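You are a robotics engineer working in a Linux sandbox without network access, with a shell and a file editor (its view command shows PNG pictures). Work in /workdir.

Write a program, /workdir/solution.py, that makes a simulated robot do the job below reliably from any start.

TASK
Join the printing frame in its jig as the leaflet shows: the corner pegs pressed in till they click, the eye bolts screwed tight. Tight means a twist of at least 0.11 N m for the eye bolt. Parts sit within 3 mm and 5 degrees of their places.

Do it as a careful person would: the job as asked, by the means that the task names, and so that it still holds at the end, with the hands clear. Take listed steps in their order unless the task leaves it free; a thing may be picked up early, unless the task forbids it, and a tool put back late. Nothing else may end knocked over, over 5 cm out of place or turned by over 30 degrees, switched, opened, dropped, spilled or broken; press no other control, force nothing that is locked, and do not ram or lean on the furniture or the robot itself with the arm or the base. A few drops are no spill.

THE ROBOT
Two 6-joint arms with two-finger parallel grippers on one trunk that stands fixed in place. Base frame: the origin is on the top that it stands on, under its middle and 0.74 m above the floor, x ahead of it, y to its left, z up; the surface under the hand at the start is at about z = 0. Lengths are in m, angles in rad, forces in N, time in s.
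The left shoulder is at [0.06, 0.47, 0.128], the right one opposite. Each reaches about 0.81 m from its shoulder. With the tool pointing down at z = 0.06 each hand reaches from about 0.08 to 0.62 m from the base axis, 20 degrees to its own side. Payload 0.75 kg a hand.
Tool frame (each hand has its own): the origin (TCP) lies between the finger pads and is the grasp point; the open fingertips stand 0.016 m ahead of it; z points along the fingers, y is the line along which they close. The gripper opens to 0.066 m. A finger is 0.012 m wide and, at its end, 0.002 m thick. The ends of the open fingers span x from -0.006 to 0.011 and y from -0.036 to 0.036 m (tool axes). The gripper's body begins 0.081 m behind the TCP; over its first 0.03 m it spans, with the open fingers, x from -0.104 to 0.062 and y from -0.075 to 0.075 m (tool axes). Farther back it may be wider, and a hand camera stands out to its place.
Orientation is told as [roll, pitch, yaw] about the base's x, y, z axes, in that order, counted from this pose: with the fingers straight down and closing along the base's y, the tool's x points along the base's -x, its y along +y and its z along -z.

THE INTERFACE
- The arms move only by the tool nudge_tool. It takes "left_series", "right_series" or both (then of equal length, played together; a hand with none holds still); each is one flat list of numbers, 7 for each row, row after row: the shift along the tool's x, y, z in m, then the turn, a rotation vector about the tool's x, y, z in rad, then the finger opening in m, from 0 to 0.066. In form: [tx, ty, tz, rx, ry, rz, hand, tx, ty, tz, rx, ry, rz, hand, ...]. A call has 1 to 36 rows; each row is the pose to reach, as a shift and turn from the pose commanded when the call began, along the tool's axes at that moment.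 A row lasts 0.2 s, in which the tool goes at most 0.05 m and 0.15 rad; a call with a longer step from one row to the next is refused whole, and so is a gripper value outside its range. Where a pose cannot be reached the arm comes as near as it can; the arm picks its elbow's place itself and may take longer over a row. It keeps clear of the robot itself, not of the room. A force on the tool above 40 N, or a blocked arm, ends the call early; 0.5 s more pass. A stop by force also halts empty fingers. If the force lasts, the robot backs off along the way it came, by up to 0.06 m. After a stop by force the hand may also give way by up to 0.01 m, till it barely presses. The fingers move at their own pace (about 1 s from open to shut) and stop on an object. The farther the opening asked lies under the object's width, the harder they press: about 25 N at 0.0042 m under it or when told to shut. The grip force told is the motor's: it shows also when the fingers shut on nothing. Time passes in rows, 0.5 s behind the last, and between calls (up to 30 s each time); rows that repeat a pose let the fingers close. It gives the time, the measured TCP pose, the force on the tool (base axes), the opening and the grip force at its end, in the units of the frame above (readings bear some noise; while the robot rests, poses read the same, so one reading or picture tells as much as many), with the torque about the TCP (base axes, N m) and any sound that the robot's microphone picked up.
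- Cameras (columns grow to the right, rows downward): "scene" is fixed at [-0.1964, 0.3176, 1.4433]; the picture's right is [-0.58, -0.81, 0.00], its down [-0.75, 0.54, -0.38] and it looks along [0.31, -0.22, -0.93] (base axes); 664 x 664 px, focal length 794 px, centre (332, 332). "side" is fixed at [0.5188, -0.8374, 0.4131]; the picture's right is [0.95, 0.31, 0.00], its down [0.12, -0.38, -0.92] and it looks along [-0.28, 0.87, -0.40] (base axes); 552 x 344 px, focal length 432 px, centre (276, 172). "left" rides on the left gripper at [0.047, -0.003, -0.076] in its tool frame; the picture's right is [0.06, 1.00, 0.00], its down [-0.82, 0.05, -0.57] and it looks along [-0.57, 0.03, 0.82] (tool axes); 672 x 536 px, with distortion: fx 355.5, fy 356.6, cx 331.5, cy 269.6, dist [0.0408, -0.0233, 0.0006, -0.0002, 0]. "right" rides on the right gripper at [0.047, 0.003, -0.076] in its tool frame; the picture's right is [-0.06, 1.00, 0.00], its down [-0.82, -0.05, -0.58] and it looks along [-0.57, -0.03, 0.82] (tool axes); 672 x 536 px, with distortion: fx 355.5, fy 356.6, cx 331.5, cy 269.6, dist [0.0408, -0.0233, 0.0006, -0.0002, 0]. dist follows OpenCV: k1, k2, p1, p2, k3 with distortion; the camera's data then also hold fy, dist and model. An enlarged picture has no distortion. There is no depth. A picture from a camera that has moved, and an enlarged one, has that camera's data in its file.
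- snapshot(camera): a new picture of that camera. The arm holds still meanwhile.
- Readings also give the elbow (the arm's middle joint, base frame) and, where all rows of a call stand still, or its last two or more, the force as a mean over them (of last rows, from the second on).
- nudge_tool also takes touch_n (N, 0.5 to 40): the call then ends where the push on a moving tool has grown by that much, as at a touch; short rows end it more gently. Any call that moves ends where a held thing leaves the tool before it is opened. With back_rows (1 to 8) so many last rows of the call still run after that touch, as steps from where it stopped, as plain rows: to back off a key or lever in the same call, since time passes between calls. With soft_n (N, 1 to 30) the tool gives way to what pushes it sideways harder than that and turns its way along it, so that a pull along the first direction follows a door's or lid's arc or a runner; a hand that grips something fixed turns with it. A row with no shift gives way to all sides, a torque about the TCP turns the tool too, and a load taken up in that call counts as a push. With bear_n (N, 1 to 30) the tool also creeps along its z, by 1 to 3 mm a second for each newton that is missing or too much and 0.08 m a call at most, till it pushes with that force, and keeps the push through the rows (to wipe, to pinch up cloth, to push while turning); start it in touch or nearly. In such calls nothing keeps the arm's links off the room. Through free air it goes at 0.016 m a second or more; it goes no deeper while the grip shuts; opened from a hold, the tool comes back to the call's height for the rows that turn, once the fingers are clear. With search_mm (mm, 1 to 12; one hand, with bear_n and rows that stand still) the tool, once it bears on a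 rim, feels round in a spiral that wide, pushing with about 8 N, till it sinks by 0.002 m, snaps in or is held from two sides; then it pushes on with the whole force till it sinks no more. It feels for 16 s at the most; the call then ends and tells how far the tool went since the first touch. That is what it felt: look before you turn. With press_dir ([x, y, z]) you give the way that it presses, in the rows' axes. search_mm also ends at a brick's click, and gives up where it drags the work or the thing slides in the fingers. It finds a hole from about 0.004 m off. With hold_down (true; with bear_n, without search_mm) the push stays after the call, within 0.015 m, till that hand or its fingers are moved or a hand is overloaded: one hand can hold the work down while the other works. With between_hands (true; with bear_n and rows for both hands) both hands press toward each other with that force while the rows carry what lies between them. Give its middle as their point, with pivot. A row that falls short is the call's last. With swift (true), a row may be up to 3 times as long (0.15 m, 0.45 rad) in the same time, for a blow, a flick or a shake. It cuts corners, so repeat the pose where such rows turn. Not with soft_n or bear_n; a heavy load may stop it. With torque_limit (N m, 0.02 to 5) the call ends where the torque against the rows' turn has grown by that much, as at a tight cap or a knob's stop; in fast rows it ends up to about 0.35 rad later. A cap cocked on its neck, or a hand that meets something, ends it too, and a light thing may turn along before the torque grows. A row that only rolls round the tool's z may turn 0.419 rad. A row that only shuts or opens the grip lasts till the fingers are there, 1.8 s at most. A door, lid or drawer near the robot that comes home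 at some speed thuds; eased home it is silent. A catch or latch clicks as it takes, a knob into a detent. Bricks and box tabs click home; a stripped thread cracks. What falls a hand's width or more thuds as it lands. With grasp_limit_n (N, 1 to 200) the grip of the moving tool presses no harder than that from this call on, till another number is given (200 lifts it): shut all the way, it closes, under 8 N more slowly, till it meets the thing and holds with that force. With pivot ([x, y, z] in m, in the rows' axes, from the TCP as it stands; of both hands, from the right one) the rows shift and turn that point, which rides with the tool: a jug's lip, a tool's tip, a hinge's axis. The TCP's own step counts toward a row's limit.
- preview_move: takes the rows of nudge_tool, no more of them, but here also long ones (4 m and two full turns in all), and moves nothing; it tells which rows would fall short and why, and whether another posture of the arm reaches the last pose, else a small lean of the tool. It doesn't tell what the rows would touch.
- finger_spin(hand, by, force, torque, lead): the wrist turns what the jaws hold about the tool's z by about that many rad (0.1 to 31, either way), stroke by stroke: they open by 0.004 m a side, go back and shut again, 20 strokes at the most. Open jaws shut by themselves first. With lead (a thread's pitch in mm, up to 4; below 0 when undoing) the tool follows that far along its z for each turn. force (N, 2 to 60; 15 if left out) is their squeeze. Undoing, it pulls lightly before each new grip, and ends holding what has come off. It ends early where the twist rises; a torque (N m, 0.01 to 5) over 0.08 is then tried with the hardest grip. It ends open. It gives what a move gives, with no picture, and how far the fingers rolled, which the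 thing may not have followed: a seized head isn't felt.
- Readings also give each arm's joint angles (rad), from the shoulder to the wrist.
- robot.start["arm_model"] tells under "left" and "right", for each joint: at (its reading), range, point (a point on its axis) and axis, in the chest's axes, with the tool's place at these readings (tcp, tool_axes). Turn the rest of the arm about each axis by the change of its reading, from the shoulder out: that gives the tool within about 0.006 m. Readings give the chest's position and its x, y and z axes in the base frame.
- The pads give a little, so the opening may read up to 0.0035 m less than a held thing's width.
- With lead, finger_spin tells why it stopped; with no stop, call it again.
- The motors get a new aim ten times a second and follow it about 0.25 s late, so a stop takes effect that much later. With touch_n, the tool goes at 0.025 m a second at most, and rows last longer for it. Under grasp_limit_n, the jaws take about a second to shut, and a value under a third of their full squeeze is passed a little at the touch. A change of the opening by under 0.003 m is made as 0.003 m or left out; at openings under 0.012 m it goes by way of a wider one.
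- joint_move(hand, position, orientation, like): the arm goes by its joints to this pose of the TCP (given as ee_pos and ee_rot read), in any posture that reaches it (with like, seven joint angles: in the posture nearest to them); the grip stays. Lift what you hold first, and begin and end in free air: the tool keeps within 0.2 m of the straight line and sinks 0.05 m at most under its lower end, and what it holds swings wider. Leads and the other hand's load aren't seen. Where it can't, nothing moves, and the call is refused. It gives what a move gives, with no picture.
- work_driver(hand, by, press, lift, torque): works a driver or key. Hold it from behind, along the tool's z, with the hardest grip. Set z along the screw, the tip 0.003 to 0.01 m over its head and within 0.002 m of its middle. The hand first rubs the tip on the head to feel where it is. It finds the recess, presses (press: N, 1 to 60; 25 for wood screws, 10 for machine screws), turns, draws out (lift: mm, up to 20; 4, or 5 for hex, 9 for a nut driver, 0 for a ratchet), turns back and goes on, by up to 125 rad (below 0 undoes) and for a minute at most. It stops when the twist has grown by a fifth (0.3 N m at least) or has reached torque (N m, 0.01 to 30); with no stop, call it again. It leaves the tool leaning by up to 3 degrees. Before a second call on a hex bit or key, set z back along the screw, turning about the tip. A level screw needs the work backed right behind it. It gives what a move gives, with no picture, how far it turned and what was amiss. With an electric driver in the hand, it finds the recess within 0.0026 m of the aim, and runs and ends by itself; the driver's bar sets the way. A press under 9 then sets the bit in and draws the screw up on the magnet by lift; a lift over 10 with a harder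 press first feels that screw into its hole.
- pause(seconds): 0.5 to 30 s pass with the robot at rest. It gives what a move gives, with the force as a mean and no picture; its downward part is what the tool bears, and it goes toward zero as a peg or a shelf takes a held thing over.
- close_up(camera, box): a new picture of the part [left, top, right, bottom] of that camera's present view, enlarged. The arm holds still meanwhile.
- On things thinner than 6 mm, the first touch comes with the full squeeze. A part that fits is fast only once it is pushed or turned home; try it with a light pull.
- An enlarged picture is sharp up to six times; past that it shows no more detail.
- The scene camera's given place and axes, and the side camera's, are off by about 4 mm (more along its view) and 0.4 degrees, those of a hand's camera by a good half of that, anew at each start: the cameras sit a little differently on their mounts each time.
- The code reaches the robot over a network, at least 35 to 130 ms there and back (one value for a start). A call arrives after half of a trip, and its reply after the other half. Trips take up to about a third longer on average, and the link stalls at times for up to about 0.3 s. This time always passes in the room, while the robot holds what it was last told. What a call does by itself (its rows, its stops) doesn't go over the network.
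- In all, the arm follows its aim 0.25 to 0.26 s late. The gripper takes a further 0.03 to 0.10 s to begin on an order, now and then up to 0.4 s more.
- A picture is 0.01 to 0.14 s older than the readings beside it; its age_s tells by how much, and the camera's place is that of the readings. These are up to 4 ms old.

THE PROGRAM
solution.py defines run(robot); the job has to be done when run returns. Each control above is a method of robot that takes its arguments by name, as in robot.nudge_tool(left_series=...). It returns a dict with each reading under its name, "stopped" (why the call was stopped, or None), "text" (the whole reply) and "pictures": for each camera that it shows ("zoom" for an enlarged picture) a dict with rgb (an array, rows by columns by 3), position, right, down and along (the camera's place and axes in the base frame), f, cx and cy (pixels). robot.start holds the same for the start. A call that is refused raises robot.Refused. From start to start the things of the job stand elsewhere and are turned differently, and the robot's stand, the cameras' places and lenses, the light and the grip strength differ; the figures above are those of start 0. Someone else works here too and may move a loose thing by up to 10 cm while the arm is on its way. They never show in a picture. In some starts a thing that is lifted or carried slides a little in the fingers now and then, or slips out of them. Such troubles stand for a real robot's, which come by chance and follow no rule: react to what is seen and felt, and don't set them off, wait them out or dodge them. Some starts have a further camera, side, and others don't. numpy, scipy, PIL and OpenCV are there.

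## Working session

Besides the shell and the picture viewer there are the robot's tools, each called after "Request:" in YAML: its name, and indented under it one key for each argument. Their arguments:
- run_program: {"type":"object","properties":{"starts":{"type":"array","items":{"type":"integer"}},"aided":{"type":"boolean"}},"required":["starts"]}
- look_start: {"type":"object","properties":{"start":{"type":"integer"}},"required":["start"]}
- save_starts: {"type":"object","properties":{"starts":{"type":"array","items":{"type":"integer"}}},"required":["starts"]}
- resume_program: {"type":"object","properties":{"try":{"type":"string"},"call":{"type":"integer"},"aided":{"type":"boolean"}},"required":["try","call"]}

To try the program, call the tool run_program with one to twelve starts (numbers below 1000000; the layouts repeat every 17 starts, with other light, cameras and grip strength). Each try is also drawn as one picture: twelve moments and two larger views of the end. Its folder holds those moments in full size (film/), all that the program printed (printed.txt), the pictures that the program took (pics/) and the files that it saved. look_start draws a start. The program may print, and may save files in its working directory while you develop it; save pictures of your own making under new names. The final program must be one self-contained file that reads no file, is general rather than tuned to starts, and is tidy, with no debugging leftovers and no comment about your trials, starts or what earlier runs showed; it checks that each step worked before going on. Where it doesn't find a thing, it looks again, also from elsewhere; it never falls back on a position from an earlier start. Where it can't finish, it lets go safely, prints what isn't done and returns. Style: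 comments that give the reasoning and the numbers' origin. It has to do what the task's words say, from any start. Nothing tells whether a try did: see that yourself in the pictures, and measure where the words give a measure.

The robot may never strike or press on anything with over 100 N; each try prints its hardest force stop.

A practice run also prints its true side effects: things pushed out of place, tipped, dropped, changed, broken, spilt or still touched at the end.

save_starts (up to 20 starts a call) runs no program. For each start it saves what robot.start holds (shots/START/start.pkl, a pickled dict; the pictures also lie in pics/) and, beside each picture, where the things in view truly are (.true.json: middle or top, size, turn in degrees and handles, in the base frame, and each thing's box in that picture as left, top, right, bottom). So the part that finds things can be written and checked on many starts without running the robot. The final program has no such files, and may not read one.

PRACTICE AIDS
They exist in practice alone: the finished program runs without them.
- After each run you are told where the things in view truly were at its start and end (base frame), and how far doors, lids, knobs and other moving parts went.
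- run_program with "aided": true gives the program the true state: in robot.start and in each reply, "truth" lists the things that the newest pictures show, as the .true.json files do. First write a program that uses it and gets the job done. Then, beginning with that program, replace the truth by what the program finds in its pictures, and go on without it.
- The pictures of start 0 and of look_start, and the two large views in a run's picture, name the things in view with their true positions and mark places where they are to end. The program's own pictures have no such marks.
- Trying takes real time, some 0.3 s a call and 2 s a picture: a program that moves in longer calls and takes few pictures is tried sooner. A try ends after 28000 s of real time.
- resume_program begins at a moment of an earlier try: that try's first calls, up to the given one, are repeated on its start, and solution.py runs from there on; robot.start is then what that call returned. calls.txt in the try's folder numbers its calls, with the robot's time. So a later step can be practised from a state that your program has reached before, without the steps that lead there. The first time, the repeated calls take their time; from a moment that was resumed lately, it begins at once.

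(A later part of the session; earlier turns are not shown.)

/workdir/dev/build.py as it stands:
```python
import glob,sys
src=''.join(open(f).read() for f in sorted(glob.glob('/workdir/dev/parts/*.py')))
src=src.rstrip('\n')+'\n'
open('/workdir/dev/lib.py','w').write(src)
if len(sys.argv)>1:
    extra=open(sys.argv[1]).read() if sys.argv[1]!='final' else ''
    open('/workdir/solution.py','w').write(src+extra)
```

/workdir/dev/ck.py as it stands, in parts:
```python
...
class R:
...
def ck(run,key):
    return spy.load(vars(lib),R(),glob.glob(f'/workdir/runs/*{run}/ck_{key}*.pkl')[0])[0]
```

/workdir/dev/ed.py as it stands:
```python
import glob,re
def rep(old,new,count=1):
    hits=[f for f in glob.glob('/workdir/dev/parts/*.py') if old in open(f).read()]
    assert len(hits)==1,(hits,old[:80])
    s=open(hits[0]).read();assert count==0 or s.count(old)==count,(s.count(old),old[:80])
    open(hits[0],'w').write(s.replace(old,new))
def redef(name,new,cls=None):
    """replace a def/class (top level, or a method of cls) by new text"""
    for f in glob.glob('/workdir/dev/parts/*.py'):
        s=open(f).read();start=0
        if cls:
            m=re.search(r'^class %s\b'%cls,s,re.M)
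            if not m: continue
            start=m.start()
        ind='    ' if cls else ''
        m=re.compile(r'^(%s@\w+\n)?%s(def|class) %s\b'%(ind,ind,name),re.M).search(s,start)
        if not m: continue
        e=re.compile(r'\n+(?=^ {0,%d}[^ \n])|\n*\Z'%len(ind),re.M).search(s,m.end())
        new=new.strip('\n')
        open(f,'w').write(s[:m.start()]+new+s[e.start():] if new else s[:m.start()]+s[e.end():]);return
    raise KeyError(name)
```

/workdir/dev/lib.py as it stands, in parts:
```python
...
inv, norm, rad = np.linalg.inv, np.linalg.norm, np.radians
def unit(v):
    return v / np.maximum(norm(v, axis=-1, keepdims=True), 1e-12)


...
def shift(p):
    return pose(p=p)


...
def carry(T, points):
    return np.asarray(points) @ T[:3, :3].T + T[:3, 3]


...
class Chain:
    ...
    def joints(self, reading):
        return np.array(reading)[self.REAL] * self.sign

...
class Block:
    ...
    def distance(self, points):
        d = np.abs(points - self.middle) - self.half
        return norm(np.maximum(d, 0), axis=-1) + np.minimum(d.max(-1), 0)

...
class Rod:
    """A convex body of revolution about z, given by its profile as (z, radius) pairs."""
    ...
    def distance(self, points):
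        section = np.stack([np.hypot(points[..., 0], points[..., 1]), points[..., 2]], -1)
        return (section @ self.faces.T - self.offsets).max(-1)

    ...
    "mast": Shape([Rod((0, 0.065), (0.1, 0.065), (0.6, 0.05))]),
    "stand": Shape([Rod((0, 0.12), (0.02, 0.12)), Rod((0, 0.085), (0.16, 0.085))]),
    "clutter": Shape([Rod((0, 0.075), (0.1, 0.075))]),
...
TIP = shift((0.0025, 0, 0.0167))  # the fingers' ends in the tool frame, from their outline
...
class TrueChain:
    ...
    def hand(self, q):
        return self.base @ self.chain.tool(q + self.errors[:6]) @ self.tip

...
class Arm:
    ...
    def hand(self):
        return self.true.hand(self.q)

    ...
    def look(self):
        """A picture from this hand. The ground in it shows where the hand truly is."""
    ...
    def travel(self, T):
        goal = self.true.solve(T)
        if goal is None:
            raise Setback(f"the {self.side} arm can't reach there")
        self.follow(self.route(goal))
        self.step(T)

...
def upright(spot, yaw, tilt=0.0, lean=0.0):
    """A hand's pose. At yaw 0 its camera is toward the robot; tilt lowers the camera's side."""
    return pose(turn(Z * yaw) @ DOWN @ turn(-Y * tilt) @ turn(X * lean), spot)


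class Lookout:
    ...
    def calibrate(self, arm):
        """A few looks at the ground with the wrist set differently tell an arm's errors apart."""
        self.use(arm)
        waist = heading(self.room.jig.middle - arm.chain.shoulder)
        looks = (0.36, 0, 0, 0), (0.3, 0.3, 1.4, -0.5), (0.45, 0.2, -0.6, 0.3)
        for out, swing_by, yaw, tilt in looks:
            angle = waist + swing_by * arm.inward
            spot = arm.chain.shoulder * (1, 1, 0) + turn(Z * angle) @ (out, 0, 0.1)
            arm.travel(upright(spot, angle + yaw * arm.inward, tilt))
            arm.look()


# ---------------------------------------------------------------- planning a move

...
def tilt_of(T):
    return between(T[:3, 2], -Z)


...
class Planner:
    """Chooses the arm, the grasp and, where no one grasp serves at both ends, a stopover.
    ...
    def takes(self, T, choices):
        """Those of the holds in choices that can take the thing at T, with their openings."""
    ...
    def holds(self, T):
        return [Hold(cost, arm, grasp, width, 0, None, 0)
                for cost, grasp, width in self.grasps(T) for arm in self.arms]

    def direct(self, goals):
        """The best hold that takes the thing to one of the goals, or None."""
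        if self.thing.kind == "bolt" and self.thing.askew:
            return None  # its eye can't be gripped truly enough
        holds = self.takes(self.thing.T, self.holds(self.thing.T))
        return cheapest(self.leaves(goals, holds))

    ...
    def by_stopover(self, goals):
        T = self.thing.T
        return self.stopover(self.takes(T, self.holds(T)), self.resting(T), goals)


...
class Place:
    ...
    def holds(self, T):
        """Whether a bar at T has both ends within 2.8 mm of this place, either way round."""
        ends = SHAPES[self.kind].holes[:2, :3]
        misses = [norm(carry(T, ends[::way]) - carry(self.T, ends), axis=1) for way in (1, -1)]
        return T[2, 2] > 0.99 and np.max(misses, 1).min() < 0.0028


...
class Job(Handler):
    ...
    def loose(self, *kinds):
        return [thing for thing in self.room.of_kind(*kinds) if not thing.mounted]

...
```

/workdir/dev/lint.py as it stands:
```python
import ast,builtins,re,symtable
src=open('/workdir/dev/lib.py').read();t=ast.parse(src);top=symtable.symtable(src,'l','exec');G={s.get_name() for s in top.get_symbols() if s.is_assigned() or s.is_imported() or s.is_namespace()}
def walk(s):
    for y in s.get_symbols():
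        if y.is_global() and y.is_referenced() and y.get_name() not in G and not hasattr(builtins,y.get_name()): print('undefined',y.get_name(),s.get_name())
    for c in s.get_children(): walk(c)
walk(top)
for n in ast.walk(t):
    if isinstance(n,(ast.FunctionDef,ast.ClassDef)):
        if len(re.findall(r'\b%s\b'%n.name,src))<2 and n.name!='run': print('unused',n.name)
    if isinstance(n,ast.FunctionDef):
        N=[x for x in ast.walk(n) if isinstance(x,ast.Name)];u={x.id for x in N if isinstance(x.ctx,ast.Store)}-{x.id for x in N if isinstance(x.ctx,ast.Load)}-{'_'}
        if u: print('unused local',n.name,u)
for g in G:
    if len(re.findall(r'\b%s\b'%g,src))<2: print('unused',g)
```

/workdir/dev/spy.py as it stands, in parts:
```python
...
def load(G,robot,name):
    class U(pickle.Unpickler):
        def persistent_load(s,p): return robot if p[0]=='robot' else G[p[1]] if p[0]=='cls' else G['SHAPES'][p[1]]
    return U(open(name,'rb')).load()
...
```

View /tmp/a.png

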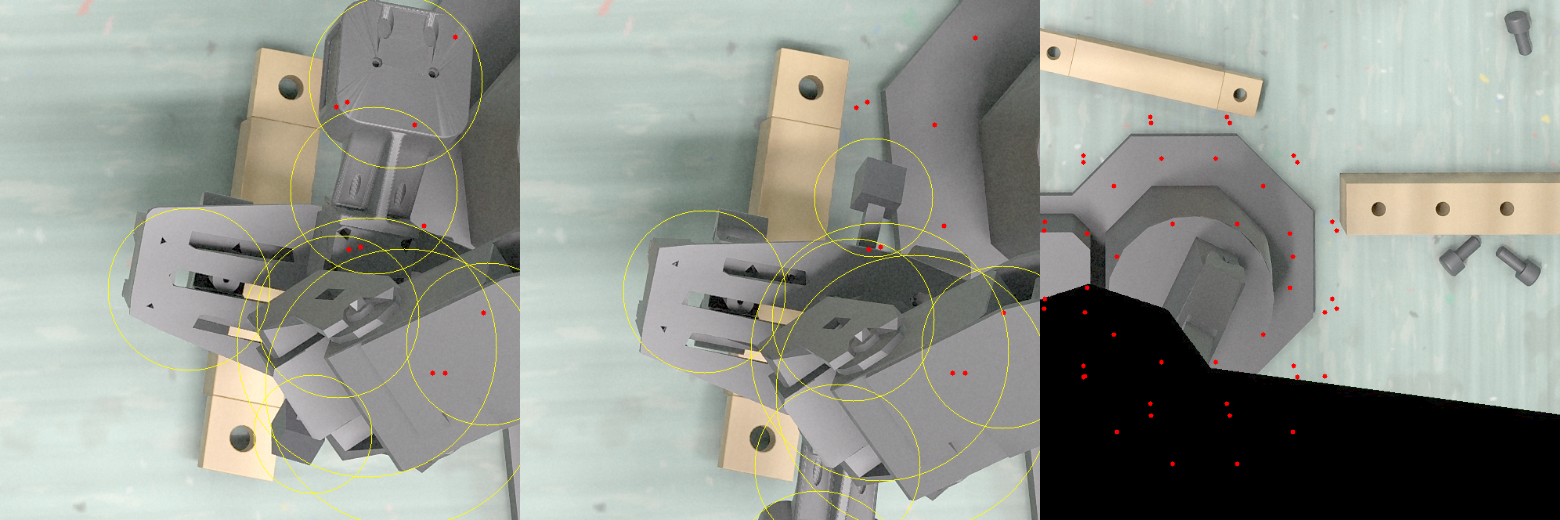

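```bash
cd /workdir/dev; cat ck.py; cat t_plan.py | head -40; grep -l "robot's body" ../runs/*/log.txt ../runs/*/printed.txt; for r in 035_start2 040_start104 033_start2; do sed 's/  */ /g' ../runs/$r/log.txt | grep -A16 'TAKE short bar \[ [23][0-9]\.' | grep -e TAKE -e travel -e 'z9\.' -e 'z12\.' | cut -c1-110; done
```

```text
import lib,spy,glob,sys,time,pickle
from lib import *
np.set_printoptions(suppress=True,precision=2,linewidth=170)
class R:
    Refused=KeyError
    def preview_move(s,**k): return dict(text="")
def ck(run,key):
    return spy.load(vars(lib),R(),glob.glob(f'/workdir/runs/*{run}/ck_{key}*.pkl')[0])[0]
from tools import *
import os
np.set_printoptions(suppress=True,precision=2,linewidth=170)
class R: pass
def setup(s):
    r=R();r.start=pickle.load(open(f'/workdir/shots/{s}/start.pkl','rb'))
    arms=[Arm(r,x) for x in('left','right')]
    plan,tr=plan_of(s);room=room0();room.chart(plan)
    f=f'/workdir/data/things{s}.pkl'
    if not os.path.exists(f):
        d=room.spot(plan);pickle.dump([(t.kind,t.T,t.merit) for t in room.things+d],open(f,'wb'))
    room.things=[];found=[Thing(*x) for x in pickle.load(open(f,'rb'))]
    for u in tr:
        c=[t for t in found if t.kind==u.kind and norm(t.middle-u.middle)<.025 and t not in room.things]
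        if not c: print(s,'missing',u.kind,u.middle)
        room.things.append(min(c,key=lambda t:norm(t.middle-u.middle)) if c else u)
    for t in found:
        if t not in room.things or t.merit<1: print(s,'false' if t not in room.things else 'weak',t.kind,t.middle,'%.2f'%t.merit)
    room.finish_chart([])
    for a in arms:a.room=room
    return room,arms
def uprights(T,hole,depth): return [T@flat(*hole[:2],hole[2]-depth,y) for y in rad(range(0,360,15))]
for s in map(int,sys.argv[1:]):
    room,arms=setup(s);J=room.jig.T;o=[];t00=time.time()
    def mv(t,goals,A=arms,only=False):
        w=t.kind[:2]+':'
        for i in range(3):
            P=Planner(room,arms,t);h=None if only else P.direct(goals,A);fin=h is not None
            h=h or P.by_stopover(goals,A)
            if h is None: w+='FAIL(%s|%s)'%tuple(''.join(x.arm.side[0] for x in l) for l in(P.takes(t.T,P.holds(t.T,arms)),P.leaves(goals,P.holds(t.shape.at_rest(),A))));t.T=goals[0];break
            a=h.arm
            try:
                for T,held in((t.T,None),(h.goal,t)):
                    a.held=held;a.in_hand=inv(h.grasp);a.opening=h.opening
                    if held: room.things.remove(t)
                    a.follow=lambda p:None;a.step=lambda T:None;a.travel(above(T@h.grasp));a.q=a.true.solve(above(T@h.grasp))
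            except Setback:
                w+='NOWAY%d'%bool(a.held);g=a.true.solve(above(T@h.grasp));print(a.q,g)
                for l,p in((.06,0),(.2,.15)):
                    path=a.sweep(g,l,p);print('  ',round(a.chain.margin(path),2),np.array([room.clearance(a.sweep_balls([q])[0])*1e3 for q in path[::2]]).astype(int))
../runs/036_start4/log.txt
../runs/041_start121/log.txt
../runs/041_start121/printed.txt
 #198 TAKE short bar [ 25.1 -313.3 12. ] cpu 87
 #198 travel right [ 25.1 -313.3 54. ] tilt 0.25
 #207 step r z12.0 [ 0.5 -0.2 -0.2 2.6 1.4 4. ] F [-0.2 0.1 0.8] M0 w43.8 *
 #208 step r z9.0 [-1.1 1. -0. 5.3 3.4 1.1] F [0.1 0.2 0.5] M-4 w43.8 
 #209 step r z9.0 [-1.1 0.8 -0.2 3.7 4.9 3.6] F [-0.6 1.3 -0.7] M-2 w43.8 
 #210 step r z9.0 [ 0. -0.5 -0.1 -2.5 0.2 -0.5] F [-1. 0.6 -0.2] M3 w43.8 
 #211 step r z9.0 [ 0.4 -0.4 -0.1 -2.5 0.2 -2.5] F [-0.2 -0.3 -0.4] M1 w43.8 
 #212 step r z9.0 [ 0.4 -0.3 0. -2.4 0.3 0.5] F [ 1. 0. -0.4] M-1 w43.8 
 #213 step r z9.0 [-0.2 -0.4 0. -2.2 1.3 4.5] F [-0.2 -0.7 -1.3] M6 w43.8 
 #269 TAKE short bar [ 35.2 -310.1 12. ] cpu 152
 #269 travel right [ 35.2 -310.1 54. ] tilt 0.25
 #278 step r z12.0 [-0.7 1.2 0.8 2.6 7. -0.7] F [-1.4 2.4 2.2] M-7 w43.6 *
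 #279 step r z9.0 [-0.8 1.3 0.1 2.8 6.5 -3.2] F [-0.3 2.8 2.6] M-9 w43.9 
 #280 step r z9.0 [-0.9 1. -0. 7.1 -0.1 -1.7] F [-3.3 5.2 0.1] M-16 w43.6 
 #281 step r z9.0 [-0.9 0.9 0. 5.9 -0.9 -4.9] F [-3.9 5.4 -1.3] M-13 w43.6 
 #282 step r z9.0 [-0.9 0.9 0.1 6.4 1.1 -4.9] F [-3.8 4.2 -2.4] M-12 w43.6 
 #283 step r z9.0 [-0.5 1.3 0.5 6.4 1.2 -6.9] F [-4.3 4.5 -2.3] M-16 w43.6 
 #284 step r z9.0 [-0.7 1.2 0.6 6.9 3.2 -4.9] F [-4.8 4.1 2.4] M-17 w43.6 
```

```bash
cd /workdir/dev; cat > t_tmp.py <<'EOF'
from ck import *
for run in('041_start121','040_start104'):
    job=ck(run,'');a=job.arms[1];D=np.loadtxt(f'/workdir/runs/{run}/joints.txt');D=D[D[:,0]==0]
    q=D[:,26:32];F=D[:,-6:-3];M=D[:,-3:];H=np.array([a.true.hand(x) for x in q])
    s=(norm(H[:,:2,3]-(.03,-.312),axis=1)<.015)&(H[:,2,3]<.011)&(M[:,2]<-.11)
    f,m=F[s].mean(0),M[s].mean(0);h=H[s][0];print(s.sum(),f,m,q[s][0],h[:3,3]*1e3)
    r=np.cross(f,m)/(f@f);tcp=(h@inv(TIP))[:3,3]
    for t in(-.08,-.06,-.04,-.02,0,.02): p=tcp+r+unit(f)*t;print('  room',p*1e3,'r %.0f'%(norm(p[:2]-(.055,-.467))*1e3),'hand',carry(inv(h),p)*1e3)
EOF
./py t_tmp.py
```

```text
6 [-3.97  4.4  -0.22] [-0.23 -0.19 -0.17] [ 2.03 -0.27  2.64 -0.27  0.93  2.43] [  23.63 -310.72    9.34]
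  room [  53.01 -387.55   79.29] r 79 hand [-61.59 -68.22 -56.67]
  room [  39.63 -372.71   78.56] r 96 hand [-45.58 -56.7  -59.97]
  room [  26.25 -357.86   77.83] r 113 hand [-29.56 -45.18 -63.28]
  room [  12.86 -343.02   77.1 ] r 131 hand [-13.55 -33.67 -66.58]
  room [  -0.52 -328.17   76.37] r 150 hand [  2.47 -22.15 -69.88]
  room [ -13.9  -313.33   75.64] r 168 hand [ 18.48 -10.64 -73.18]
6 [-3.85  4.67 -0.95] [-0.2  -0.15 -0.15] [ 2.03 -0.28  2.64 -0.27  0.93  2.42] [  34.2  -308.75    9.12]
  room [  60.86 -379.34   78.92] r 88 hand [-57.57 -62.4  -57.94]
  room [  48.28 -364.1    75.82] r 103 hand [-41.64 -50.33 -58.68]
  room [  35.71 -348.86   72.72] r 120 hand [-25.71 -38.26 -59.42]
  room [  23.14 -333.61   69.62] r 137 hand [ -9.78 -26.19 -60.16]
  room [  10.56 -318.37   66.51] r 155 hand [  6.15 -14.13 -60.89]
  room [  -2.01 -303.13   63.41] r 174 hand [ 22.09  -2.06 -61.63]
```

```bash
cd /workdir/dev; cat > e_tmp.py <<'EOF'
from ed import *
rep('''Rod((0, 0.12), (0.02, 0.12)), Rod((0, 0.085), (0.16, 0.085))''','''Rod((0, 0.116), (0.082, 0.116)), Rod((0, 0.085), (0.16, 0.085))''')
rep('''            arm.travel(upright(spot, angle + yaw * arm.inward, tilt))
            arm.look()
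''','''            arm.travel(upright(spot, angle + yaw * arm.inward, tilt))
            arm.look()
        foot = carry(arm.true.base, arm.chain.shoulder) * (1, 1, 0)
        self.room.stands[self.arms.index(arm)].T = shift(foot)
''')
EOF
./py e_tmp.py && ./py build.py && ./py lint.py
cat > t_stand.py <<'EOF'
from ck import *
import os
from multiprocessing import Pool
def one(run):
    fs=sorted(glob.glob(run+'/ck_*.pkl'),key=os.path.getmtime)
    if not fs: return ''
    job=spy.load(vars(lib),R(),fs[0])[0];room=job.room;out=os.path.basename(run)
    for a,s in zip(job.arms,room.stands): s.T=shift(carry(a.true.base,a.chain.shoulder)*(1,1,0));a.held=None;out+=' %s'%((s.T[:2,3]-a.chain.shoulder[:2])*1e3).round()
    for t in job.loose('peg','bolt','short bar','pale bar','dark bar'):
        d=min(s.distance(t.points).min() for s in room.stands)
        if d<.06:
            goals=[T for p in job.places if p.kind==t.kind for T in job.goals(p)];P=Planner(room,job.arms,t)
            n=len(list(P.takes(t.T,P.holds(t.T))));h=P.direct(goals);w='direct' if h else 'stop';h=h or P.by_stopover(goals)
            out+=' | %s d%.0f takes %d %s'%(t.kind,d*1e3,n,h and '%s tilt %.2f open %.0f'%(w,tilt_of(t.T@h.grasp),h.opening*1e3))
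    return out
for o in Pool(2).imap(one,sorted(glob.glob('/workdir/runs/04[01]*'))): print(o)
EOF
time ./py t_stand.py; for r in 041_start117 041_start121 041_start118 041_start124; do grep -m3 'thing.*array' ../runs/$r/log.txt | sed 's/  */ /g'; done
```

```text
unused run
040_start100 [-0.  2.] [-2. -7.] | bolt d16 takes 12 stop tilt 0.55 open 42
040_start102 [-12. -15.] [-12. -11.] | short bar d58 takes 93 direct tilt 0.00 open 44
040_start104 [5. 5.] [6. 3.] | short bar d15 takes 24 direct tilt 0.25 open 44
040_start105 [-12. -15.] [  5. -18.] | short bar d59 takes 88 direct tilt 0.00 open 44
040_start106 [-2. -8.] [-15. -15.] | peg d34 takes 0 None
040_start107 [-6.  2.] [ 2. -2.]
040_start110 [2. 2.] [-2.  0.]
040_start111 [5. 1.] [-9. -0.] | bolt d14 takes 13 stop tilt 0.30 open 42 | peg d29 takes 26 direct tilt 0.65 open 32
040_start112 [14. -2.] [17. -5.]
040_start113 [4. 4.] [3. 0.] | bolt d50 takes 34 direct tilt 0.00 open 42
040_start115 [ -3. -11.] [-1. -8.] | peg d45 takes 19 direct tilt 0.65 open 32
040_start116 [ 6. -9.] [  2. -11.]
041_start117 [-2.  3.] [-8. -4.] | bolt d17 takes 12 stop tilt 0.55 open 42
041_start118 [-3.  3.] [-4.  5.] | pale bar d44 takes 96 direct tilt 0.00 open 44 | short bar d32 takes 64 direct tilt 0.00 open 44
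041_start119 [ 7. -1.] [ 5. -1.]
041_start120 [-9.  0.] [ 3. -0.]
041_start121 [-7.  2.] [-1.  1.] | short bar d15 takes 26 direct tilt 0.25 open 44
041_start122 [-11.  11.] [7. 5.]
041_start123 [4. 4.] [-5. -2.] | peg d34 takes 0 None
041_start124 [-2. -1.] [ 5. -1.] | short bar d27 takes 38 direct tilt 0.00 open 44
041_start125 [-3. -2.] [-2. -1.]
041_start126 [ -4. -15.] [  7. -16.]
041_start127 [-9. 10.] [-10.  11.]
041_start128 [ 6. -5.] [-10.  -4.] | peg d29 takes 26 direct tilt 0.65 open 32 | bolt d14 takes 12 stop tilt 0.30 open 42
 thing peg holder [ 247.5 -214.8 15. ] 1.32 False (array([ 252., -212., 15.]), array([ 4.5, 2.8, -0. ]), -78.0, 0)
 thing bolt [112.8 329. 8.4] 1.34 False (array([114., 330., 7.]), array([ 1.2, 1. , -1.4]), -118.0, 100)
 thing peg [ 284.4 -251. 9.1] 1.25 False (array([ 290., -248., 8.]), array([ 5.6, 3. , -1.1]), -59.0, 79)
 thing peg holder [ 280.3 -416.3 15. ] 1.67 False (array([ 285., -420., 15.]), array([ 4.7, -3.7, -0. ]), -90.0, 0)
 thing short bar [ 24.9 -312.7 12. ] 1.67 False (array([ 30., -316., 12.]), array([ 5.1, -3.3, 0. ]), 77.0, 0)
 thing short bar [ 138. -198.1 12. ] 1.67 False (array([ 143., -202., 12.]), array([ 5. , -3.9, 0. ]), -114.0, 0)
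 thing pale bar [306.3 363.6 12. ] 1.67 False (array([309., 363., 12.]), array([ 2.7, -0.6, -0. ]), 0.0, 0)
 thing short bar [ 118.3 -295.9 12. ] 1.67 False (array([ 123., -297., 12.]), array([ 4.7, -1.1, 0. ]), 95.0, 0)
 thing short bar [257.5 -96.7 12. ] 1.67 False (array([262., -97., 12.]), array([ 4.5, -0.3, 0. ]), -90.0, 0)
 thing peg holder [ 220.1 -219.4 15. ] 1.67 False (array([ 217., -219., 15.]), array([-3.1, 0.4, 0. ]), -82.0, 0)
 thing short bar [ 161.3 -332.2 12. ] 1.67 False (array([ 158., -332., 12.]), array([-3.3, 0.2, 0. ]), -103.0, 0)
 thing peg [ 355.4 -134.3 9. ] 1.22 False (array([ 352., -133., 8.]), array([-3.4, 1.3, -1. ]), 67.0, 79)
real	0m13.311s
user	0m19.334s
sys	0m1.144s
```

```bash
cd /workdir/dev; ls; grep -n "stands" parts/*.py 2>/dev/null || grep -n "stands" *.py | head -30
```

```text
__pycache__
build.py
ck.py
ds.py
e2.py
e_tmp.py
ed.py
kin0.py
lg
lib.py
lint.py
ll
lp.py
mkset.py
mont.py
parts
pc.py
pv.py
py
rp.py
sb
spy.py
surv0.py
t_b2.py
t_bar.py
t_bolt.py
t_cache.py
t_clear.py
t_close.py
t_dims.py
t_fall.py
t_false.py
t_find.py
t_fing.py
t_fing2.py
t_glint.py
t_ins.py
t_jig.py
t_jig2.py
t_jig3.py
t_joint.py
t_joint2.py
t_joint3.py
t_joint4.py
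t_l2.py
t_lean.py
t_level.py
t_loc.py
t_map.py
t_mod.py
t_mount.py
t_peg.py
t_plan.py
t_screw.py
t_set.py
t_small.py
t_stand.py
t_stiff.py
t_tmp.py
t_v.py
tools.py
vs.py
vt.py
x_bars.py
x_dith.py
x_drop.py
x_id.py
x_job.py
x_self.py
parts/a_head.py:8:and the work goes on from where it stands.
parts/d_shapes.py:194:        # For each quarter turn: the axes in which it then stands level, and its shape in them.
parts/d_shapes.py:352:        """How it stands in a hole, where only its head shows."""
parts/d_shapes.py:459:        """What stands out from a median twice as wide as its wire: that takes away the ground and
parts/e_find.py:118:    """The big white card, by its lower edge, which stands on the bench. It slopes at 54 degrees."""
parts/g_room.py:18:        self.stands = [Thing("stand", shift(shoulder * (1, 1, 0))) for shoulder in shoulders]
parts/g_room.py:19:        self.fixed = self.stands + [Thing("mast", pose(turn(-Y * rad(14))))]
parts/g_room.py:52:        # Of a part that stands in a hole it is the head that shows, not the middle.
parts/h_arm.py:21:    """The arm as it really stands in the room: the nominal chain with 18 small errors.
parts/h_arm.py:308:        if all((t.distance(balls[:, :3]) - balls[:, 3]).min() > 0.04 for t in self.room.stands):
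parts/i_look.py:124:        self.room.stands[self.arms.index(arm)].T = shift(foot)
parts/l_job.py:148:        It stands 6 mm proud on its catch, but 10 mm if it is caught on the lower bar.
parts/l_job.py:278:            # The twist grows over the last 0.4 rad, and then the collar stands on its seat.
```

```bash
cd /workdir/dev; sed -n 85,135p parts/i_look.py; grep -n '"stand"' -A3 parts/*.py | head -30; ls /workdir /workdir/data
```

```text
        Until a peg is in, even the bars in the jig may have been knocked out of place."""
        plan, room = self.survey(), self.room
        pinned = any(thing.mounted for thing in room.of_kind("peg"))
        for thing in [thing for thing in room.things if not (thing.mounted and pinned)]:
            view = room.sight(plan, thing)
            T, merit, sighted = thing.shape.fit(thing.T, [view], thing.shape.slack(False))
            if sighted > 0.5 and (merit < 0.75 * min(1, thing.merit)
                                  or norm(carry(T, thing.shape.middle) - thing.middle) > 0.003):
                room.things.remove(thing)
                lost = lost + [thing.middle]
        room.spot(plan)
        self.search(lost)

    def search(self, lost):
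        """Look with the hands for what the scene camera doesn't show: twice where a thing was
        last, then round the jig's corners and the other things that may hide it."""
        room = self.room
        corners = carry(room.jig.T, box_corners((-0.1, -0.07, 0), (0.1, 0.07, 0))[::2])
        others = [t.middle for t in room.things if t.kind not in SMALL and not t.mounted]
        for spot in [*lost, *lost, *corners, *others]:
            with contextlib.suppress(Setback):
                arm = room.lacking() and self.hover(spot * (1, 1, 0), 0.14)
                if arm:
                    view = arm.look()
                    plan = plan_view(view.eye, spot[:2] - 0.2, spot[:2] + 0.2, 0.0006)
                    paste(plan, view)
                    room.spot(plan)

    def calibrate(self, arm):
        """A few looks at the ground with the wrist set differently tell an arm's errors apart."""
        self.use(arm)
        waist = heading(self.room.jig.middle - arm.chain.shoulder)
        looks = (0.36, 0, 0, 0), (0.3, 0.3, 1.4, -0.5), (0.45, 0.2, -0.6, 0.3)
        for out, swing_by, yaw, tilt in looks:
            angle = waist + swing_by * arm.inward
            spot = arm.chain.shoulder * (1, 1, 0) + turn(Z * angle) @ (out, 0, 0.1)
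            arm.travel(upright(spot, angle + yaw * arm.inward, tilt))
            arm.look()
        foot = carry(arm.true.base, arm.chain.shoulder) * (1, 1, 0)
        self.room.stands[self.arms.index(arm)].T = shift(foot)
parts/d_shapes.py:620:    "stand": Shape([Rod((0, 0.116), (0.082, 0.116)), Rod((0, 0.085), (0.16, 0.085))]),
parts/d_shapes.py-621-    "clutter": Shape([Rod((0, 0.075), (0.1, 0.075))]),
parts/d_shapes.py-622-}
parts/d_shapes.py-623-
--
parts/g_room.py:18:        self.stands = [Thing("stand", shift(shoulder * (1, 1, 0))) for shoulder in shoulders]
parts/g_room.py-19-        self.fixed = self.stands + [Thing("mast", pose(turn(-Y * rad(14))))]
parts/g_room.py-20-        self.low, self.high = np.full(2, -np.inf), np.full(2, np.inf)
parts/g_room.py-21-
/workdir:
data
dev
pics
runs
shots
solution.py
start0

/workdir/data:
bolts.pkl
close.pkl
crops.pkl
false.pkl
fing.pkl
found.pkl
lean.pkl
loc0.pkl
loc1.pkl
loc10.pkl
loc11.pkl
loc12.pkl
loc13.pkl
loc14.pkl
loc2.pkl
loc3.pkl
loc4.pkl
loc5.pkl
loc6.pkl
loc7.pkl
loc8.pkl
loc9.pkl
parts_v1
parts_v2
parts_v3
parts_v4
parts_v5
parts_v6
parts_v7
parts_v8
pegcrops.pkl
plancrops.pkl
s0.pkl
s1.pkl
s10.pkl
s11.pkl
s12.pkl
s13.pkl
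s14.pkl
s2.pkl
s3.pkl
s4.pkl
s5.pkl
s6.pkl
s7.pkl
s8.pkl
s9.pkl
set
solution_v6.py
things0.pkl
things1.pkl
things10.pkl
things11.pkl
things12.pkl
things13.pkl
things14.pkl
things2.pkl
things3.pkl
things4.pkl
things5.pkl
things6.pkl
things7.pkl
things8.pkl
things9.pkl
```

```bash
cd /workdir/dev; cat ed.py; sed -n 608,622p parts/d_shapes.py; cat t_stand.py
```

```text
import glob,re
def rep(old,new,count=1):
    hits=[f for f in glob.glob('/workdir/dev/parts/*.py') if old in open(f).read()]
    assert len(hits)==1,(hits,old[:80])
    s=open(hits[0]).read();assert count==0 or s.count(old)==count,(s.count(old),old[:80])
    open(hits[0],'w').write(s.replace(old,new))
def redef(name,new,cls=None):
    """replace a def/class (top level, or a method of cls) by new text"""
    for f in glob.glob('/workdir/dev/parts/*.py'):
        s=open(f).read();start=0
        if cls:
            m=re.search(r'^class %s\b'%cls,s,re.M)
            if not m: continue
            start=m.start()
        ind='    ' if cls else ''
        m=re.compile(r'^(%s@\w+\n)?%s(def|class) %s\b'%(ind,ind,name),re.M).search(s,start)
        if not m: continue
        e=re.compile(r'\n+(?=^ {0,%d}[^ \n])|\n*\Z'%len(ind),re.M).search(s,m.end())
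        new=new.strip('\n')
        open(f,'w').write(s[:m.start()]+new+s[e.start():] if new else s[:m.start()]+s[e.end():]);return
    raise KeyError(name)
                     [(x, 0, BAR, Peg.HOLE) for x in (0.075, -0.075)]),
    "peg holder": Bar([Block((-0.1, -0.02, 0), (0.1, 0.02, 0.03))],
                      [(x, 0, 0.03, 0.0058) for x in (0.075, -0.075, 0.025, -0.025)]),
    "bolt holder": Bar([Block((-0.06, -0.02, 0), (0.06, 0.02, 0.024))],
                       [(x, 0, 0.024, 0.0038) for x in (0.0325, -0.0325)]),
    "peg": Peg(),
    "bolt": EyeBolt(),
    "jig": jig_shape(),
    # Obstacles, drawn generously. The leaflet's y runs up its face; the mast leans back.
    "leaflet": Shape([Block((-0.225, 0, -0.012), (0.225, 0.345, 0.006)),
                      Block((-0.235, 0.04, 0), (0.235, 0.345, 0.018))]),
    "mast": Shape([Rod((0, 0.065), (0.1, 0.065), (0.6, 0.05))]),
    "stand": Shape([Rod((0, 0.116), (0.082, 0.116)), Rod((0, 0.085), (0.16, 0.085))]),
    "clutter": Shape([Rod((0, 0.075), (0.1, 0.075))]),
}
from ck import *
import os
from multiprocessing import Pool
def one(run):
    fs=sorted(glob.glob(run+'/ck_*.pkl'),key=os.path.getmtime)
    if not fs: return ''
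    job=spy.load(vars(lib),R(),fs[0])[0];room=job.room;out=os.path.basename(run)
    for a,s in zip(job.arms,room.stands): s.T=shift(carry(a.true.base,a.chain.shoulder)*(1,1,0));a.held=None;out+=' %s'%((s.T[:2,3]-a.chain.shoulder[:2])*1e3).round()
    for t in job.loose('peg','bolt','short bar','pale bar','dark bar'):
        d=min(s.distance(t.points).min() for s in room.stands)
        if d<.06:
            goals=[T for p in job.places if p.kind==t.kind for T in job.goals(p)];P=Planner(room,job.arms,t)
            n=len(list(P.takes(t.T,P.holds(t.T))));h=P.direct(goals);w='direct' if h else 'stop';h=h or P.by_stopover(goals)
            out+=' | %s d%.0f takes %d %s'%(t.kind,d*1e3,n,h and '%s tilt %.2f open %.0f'%(w,tilt_of(t.T@h.grasp),h.opening*1e3))
    return out
for o in Pool(2).imap(one,sorted(glob.glob('/workdir/runs/04[01]*'))): print(o)
```

```bash
cd /workdir/dev; cat > e_tmp.py <<'E'
from ed import *
rep('''
        foot = carry(arm.true.base, arm.chain.shoulder) * (1, 1, 0)
        self.room.stands[self.arms.index(arm)].T = shift(foot)''','')
rep('Rod((0, 0.116), (0.082, 0.116))','Rod((0, 0.12), (0.082, 0.12))')
E
./py e_tmp.py; sed -i 's/^    for a,s in zip(job.arms,room.stands): .*/    for a in job.arms: a.held=None/' t_stand.py; ./py build.py final; ./py lint.py; timeout 550 ./py t_stand.py
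```

```text
unused run
040_start100 | bolt d11 takes 12 stop tilt 0.55 open 36
040_start102 | short bar d38 takes 88 direct tilt 0.00 open 44
040_start104 | short bar d16 takes 22 direct tilt 0.25 open 38
040_start105 | short bar d38 takes 54 direct tilt 0.25 open 38
040_start106 | peg d16 takes 0 None
040_start107
040_start110 | peg d55 takes 30 stop tilt 0.00 open 32
040_start111 | bolt d13 takes 13 stop tilt 0.30 open 42 | peg d19 takes 16 direct tilt 0.65 open 32
040_start112
040_start113 | bolt d49 takes 34 direct tilt 0.00 open 42
040_start115 | peg d34 takes 12 direct tilt 0.65 open 32
040_start116 | peg d57 takes 30 stop tilt 0.00 open 32
041_start117 | bolt d9 takes 12 stop tilt 0.30 open 42
041_start118 | pale bar d36 takes 94 direct tilt 0.00 open 44 | short bar d33 takes 68 direct tilt 0.00 open 44
041_start119
041_start120
041_start121 | short bar d11 takes 24 direct tilt 0.25 open 38
041_start122
041_start123 | peg d25 takes 0 None
041_start124 | short bar d23 takes 38 direct tilt 0.25 open 38
041_start125
041_start126
041_start127 | peg d57 takes 30 stop tilt 0.00 open 32
041_start128 | peg d15 takes 16 direct tilt 0.65 open 32 | bolt d18 takes 18 stop tilt 0.30 open 42
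```

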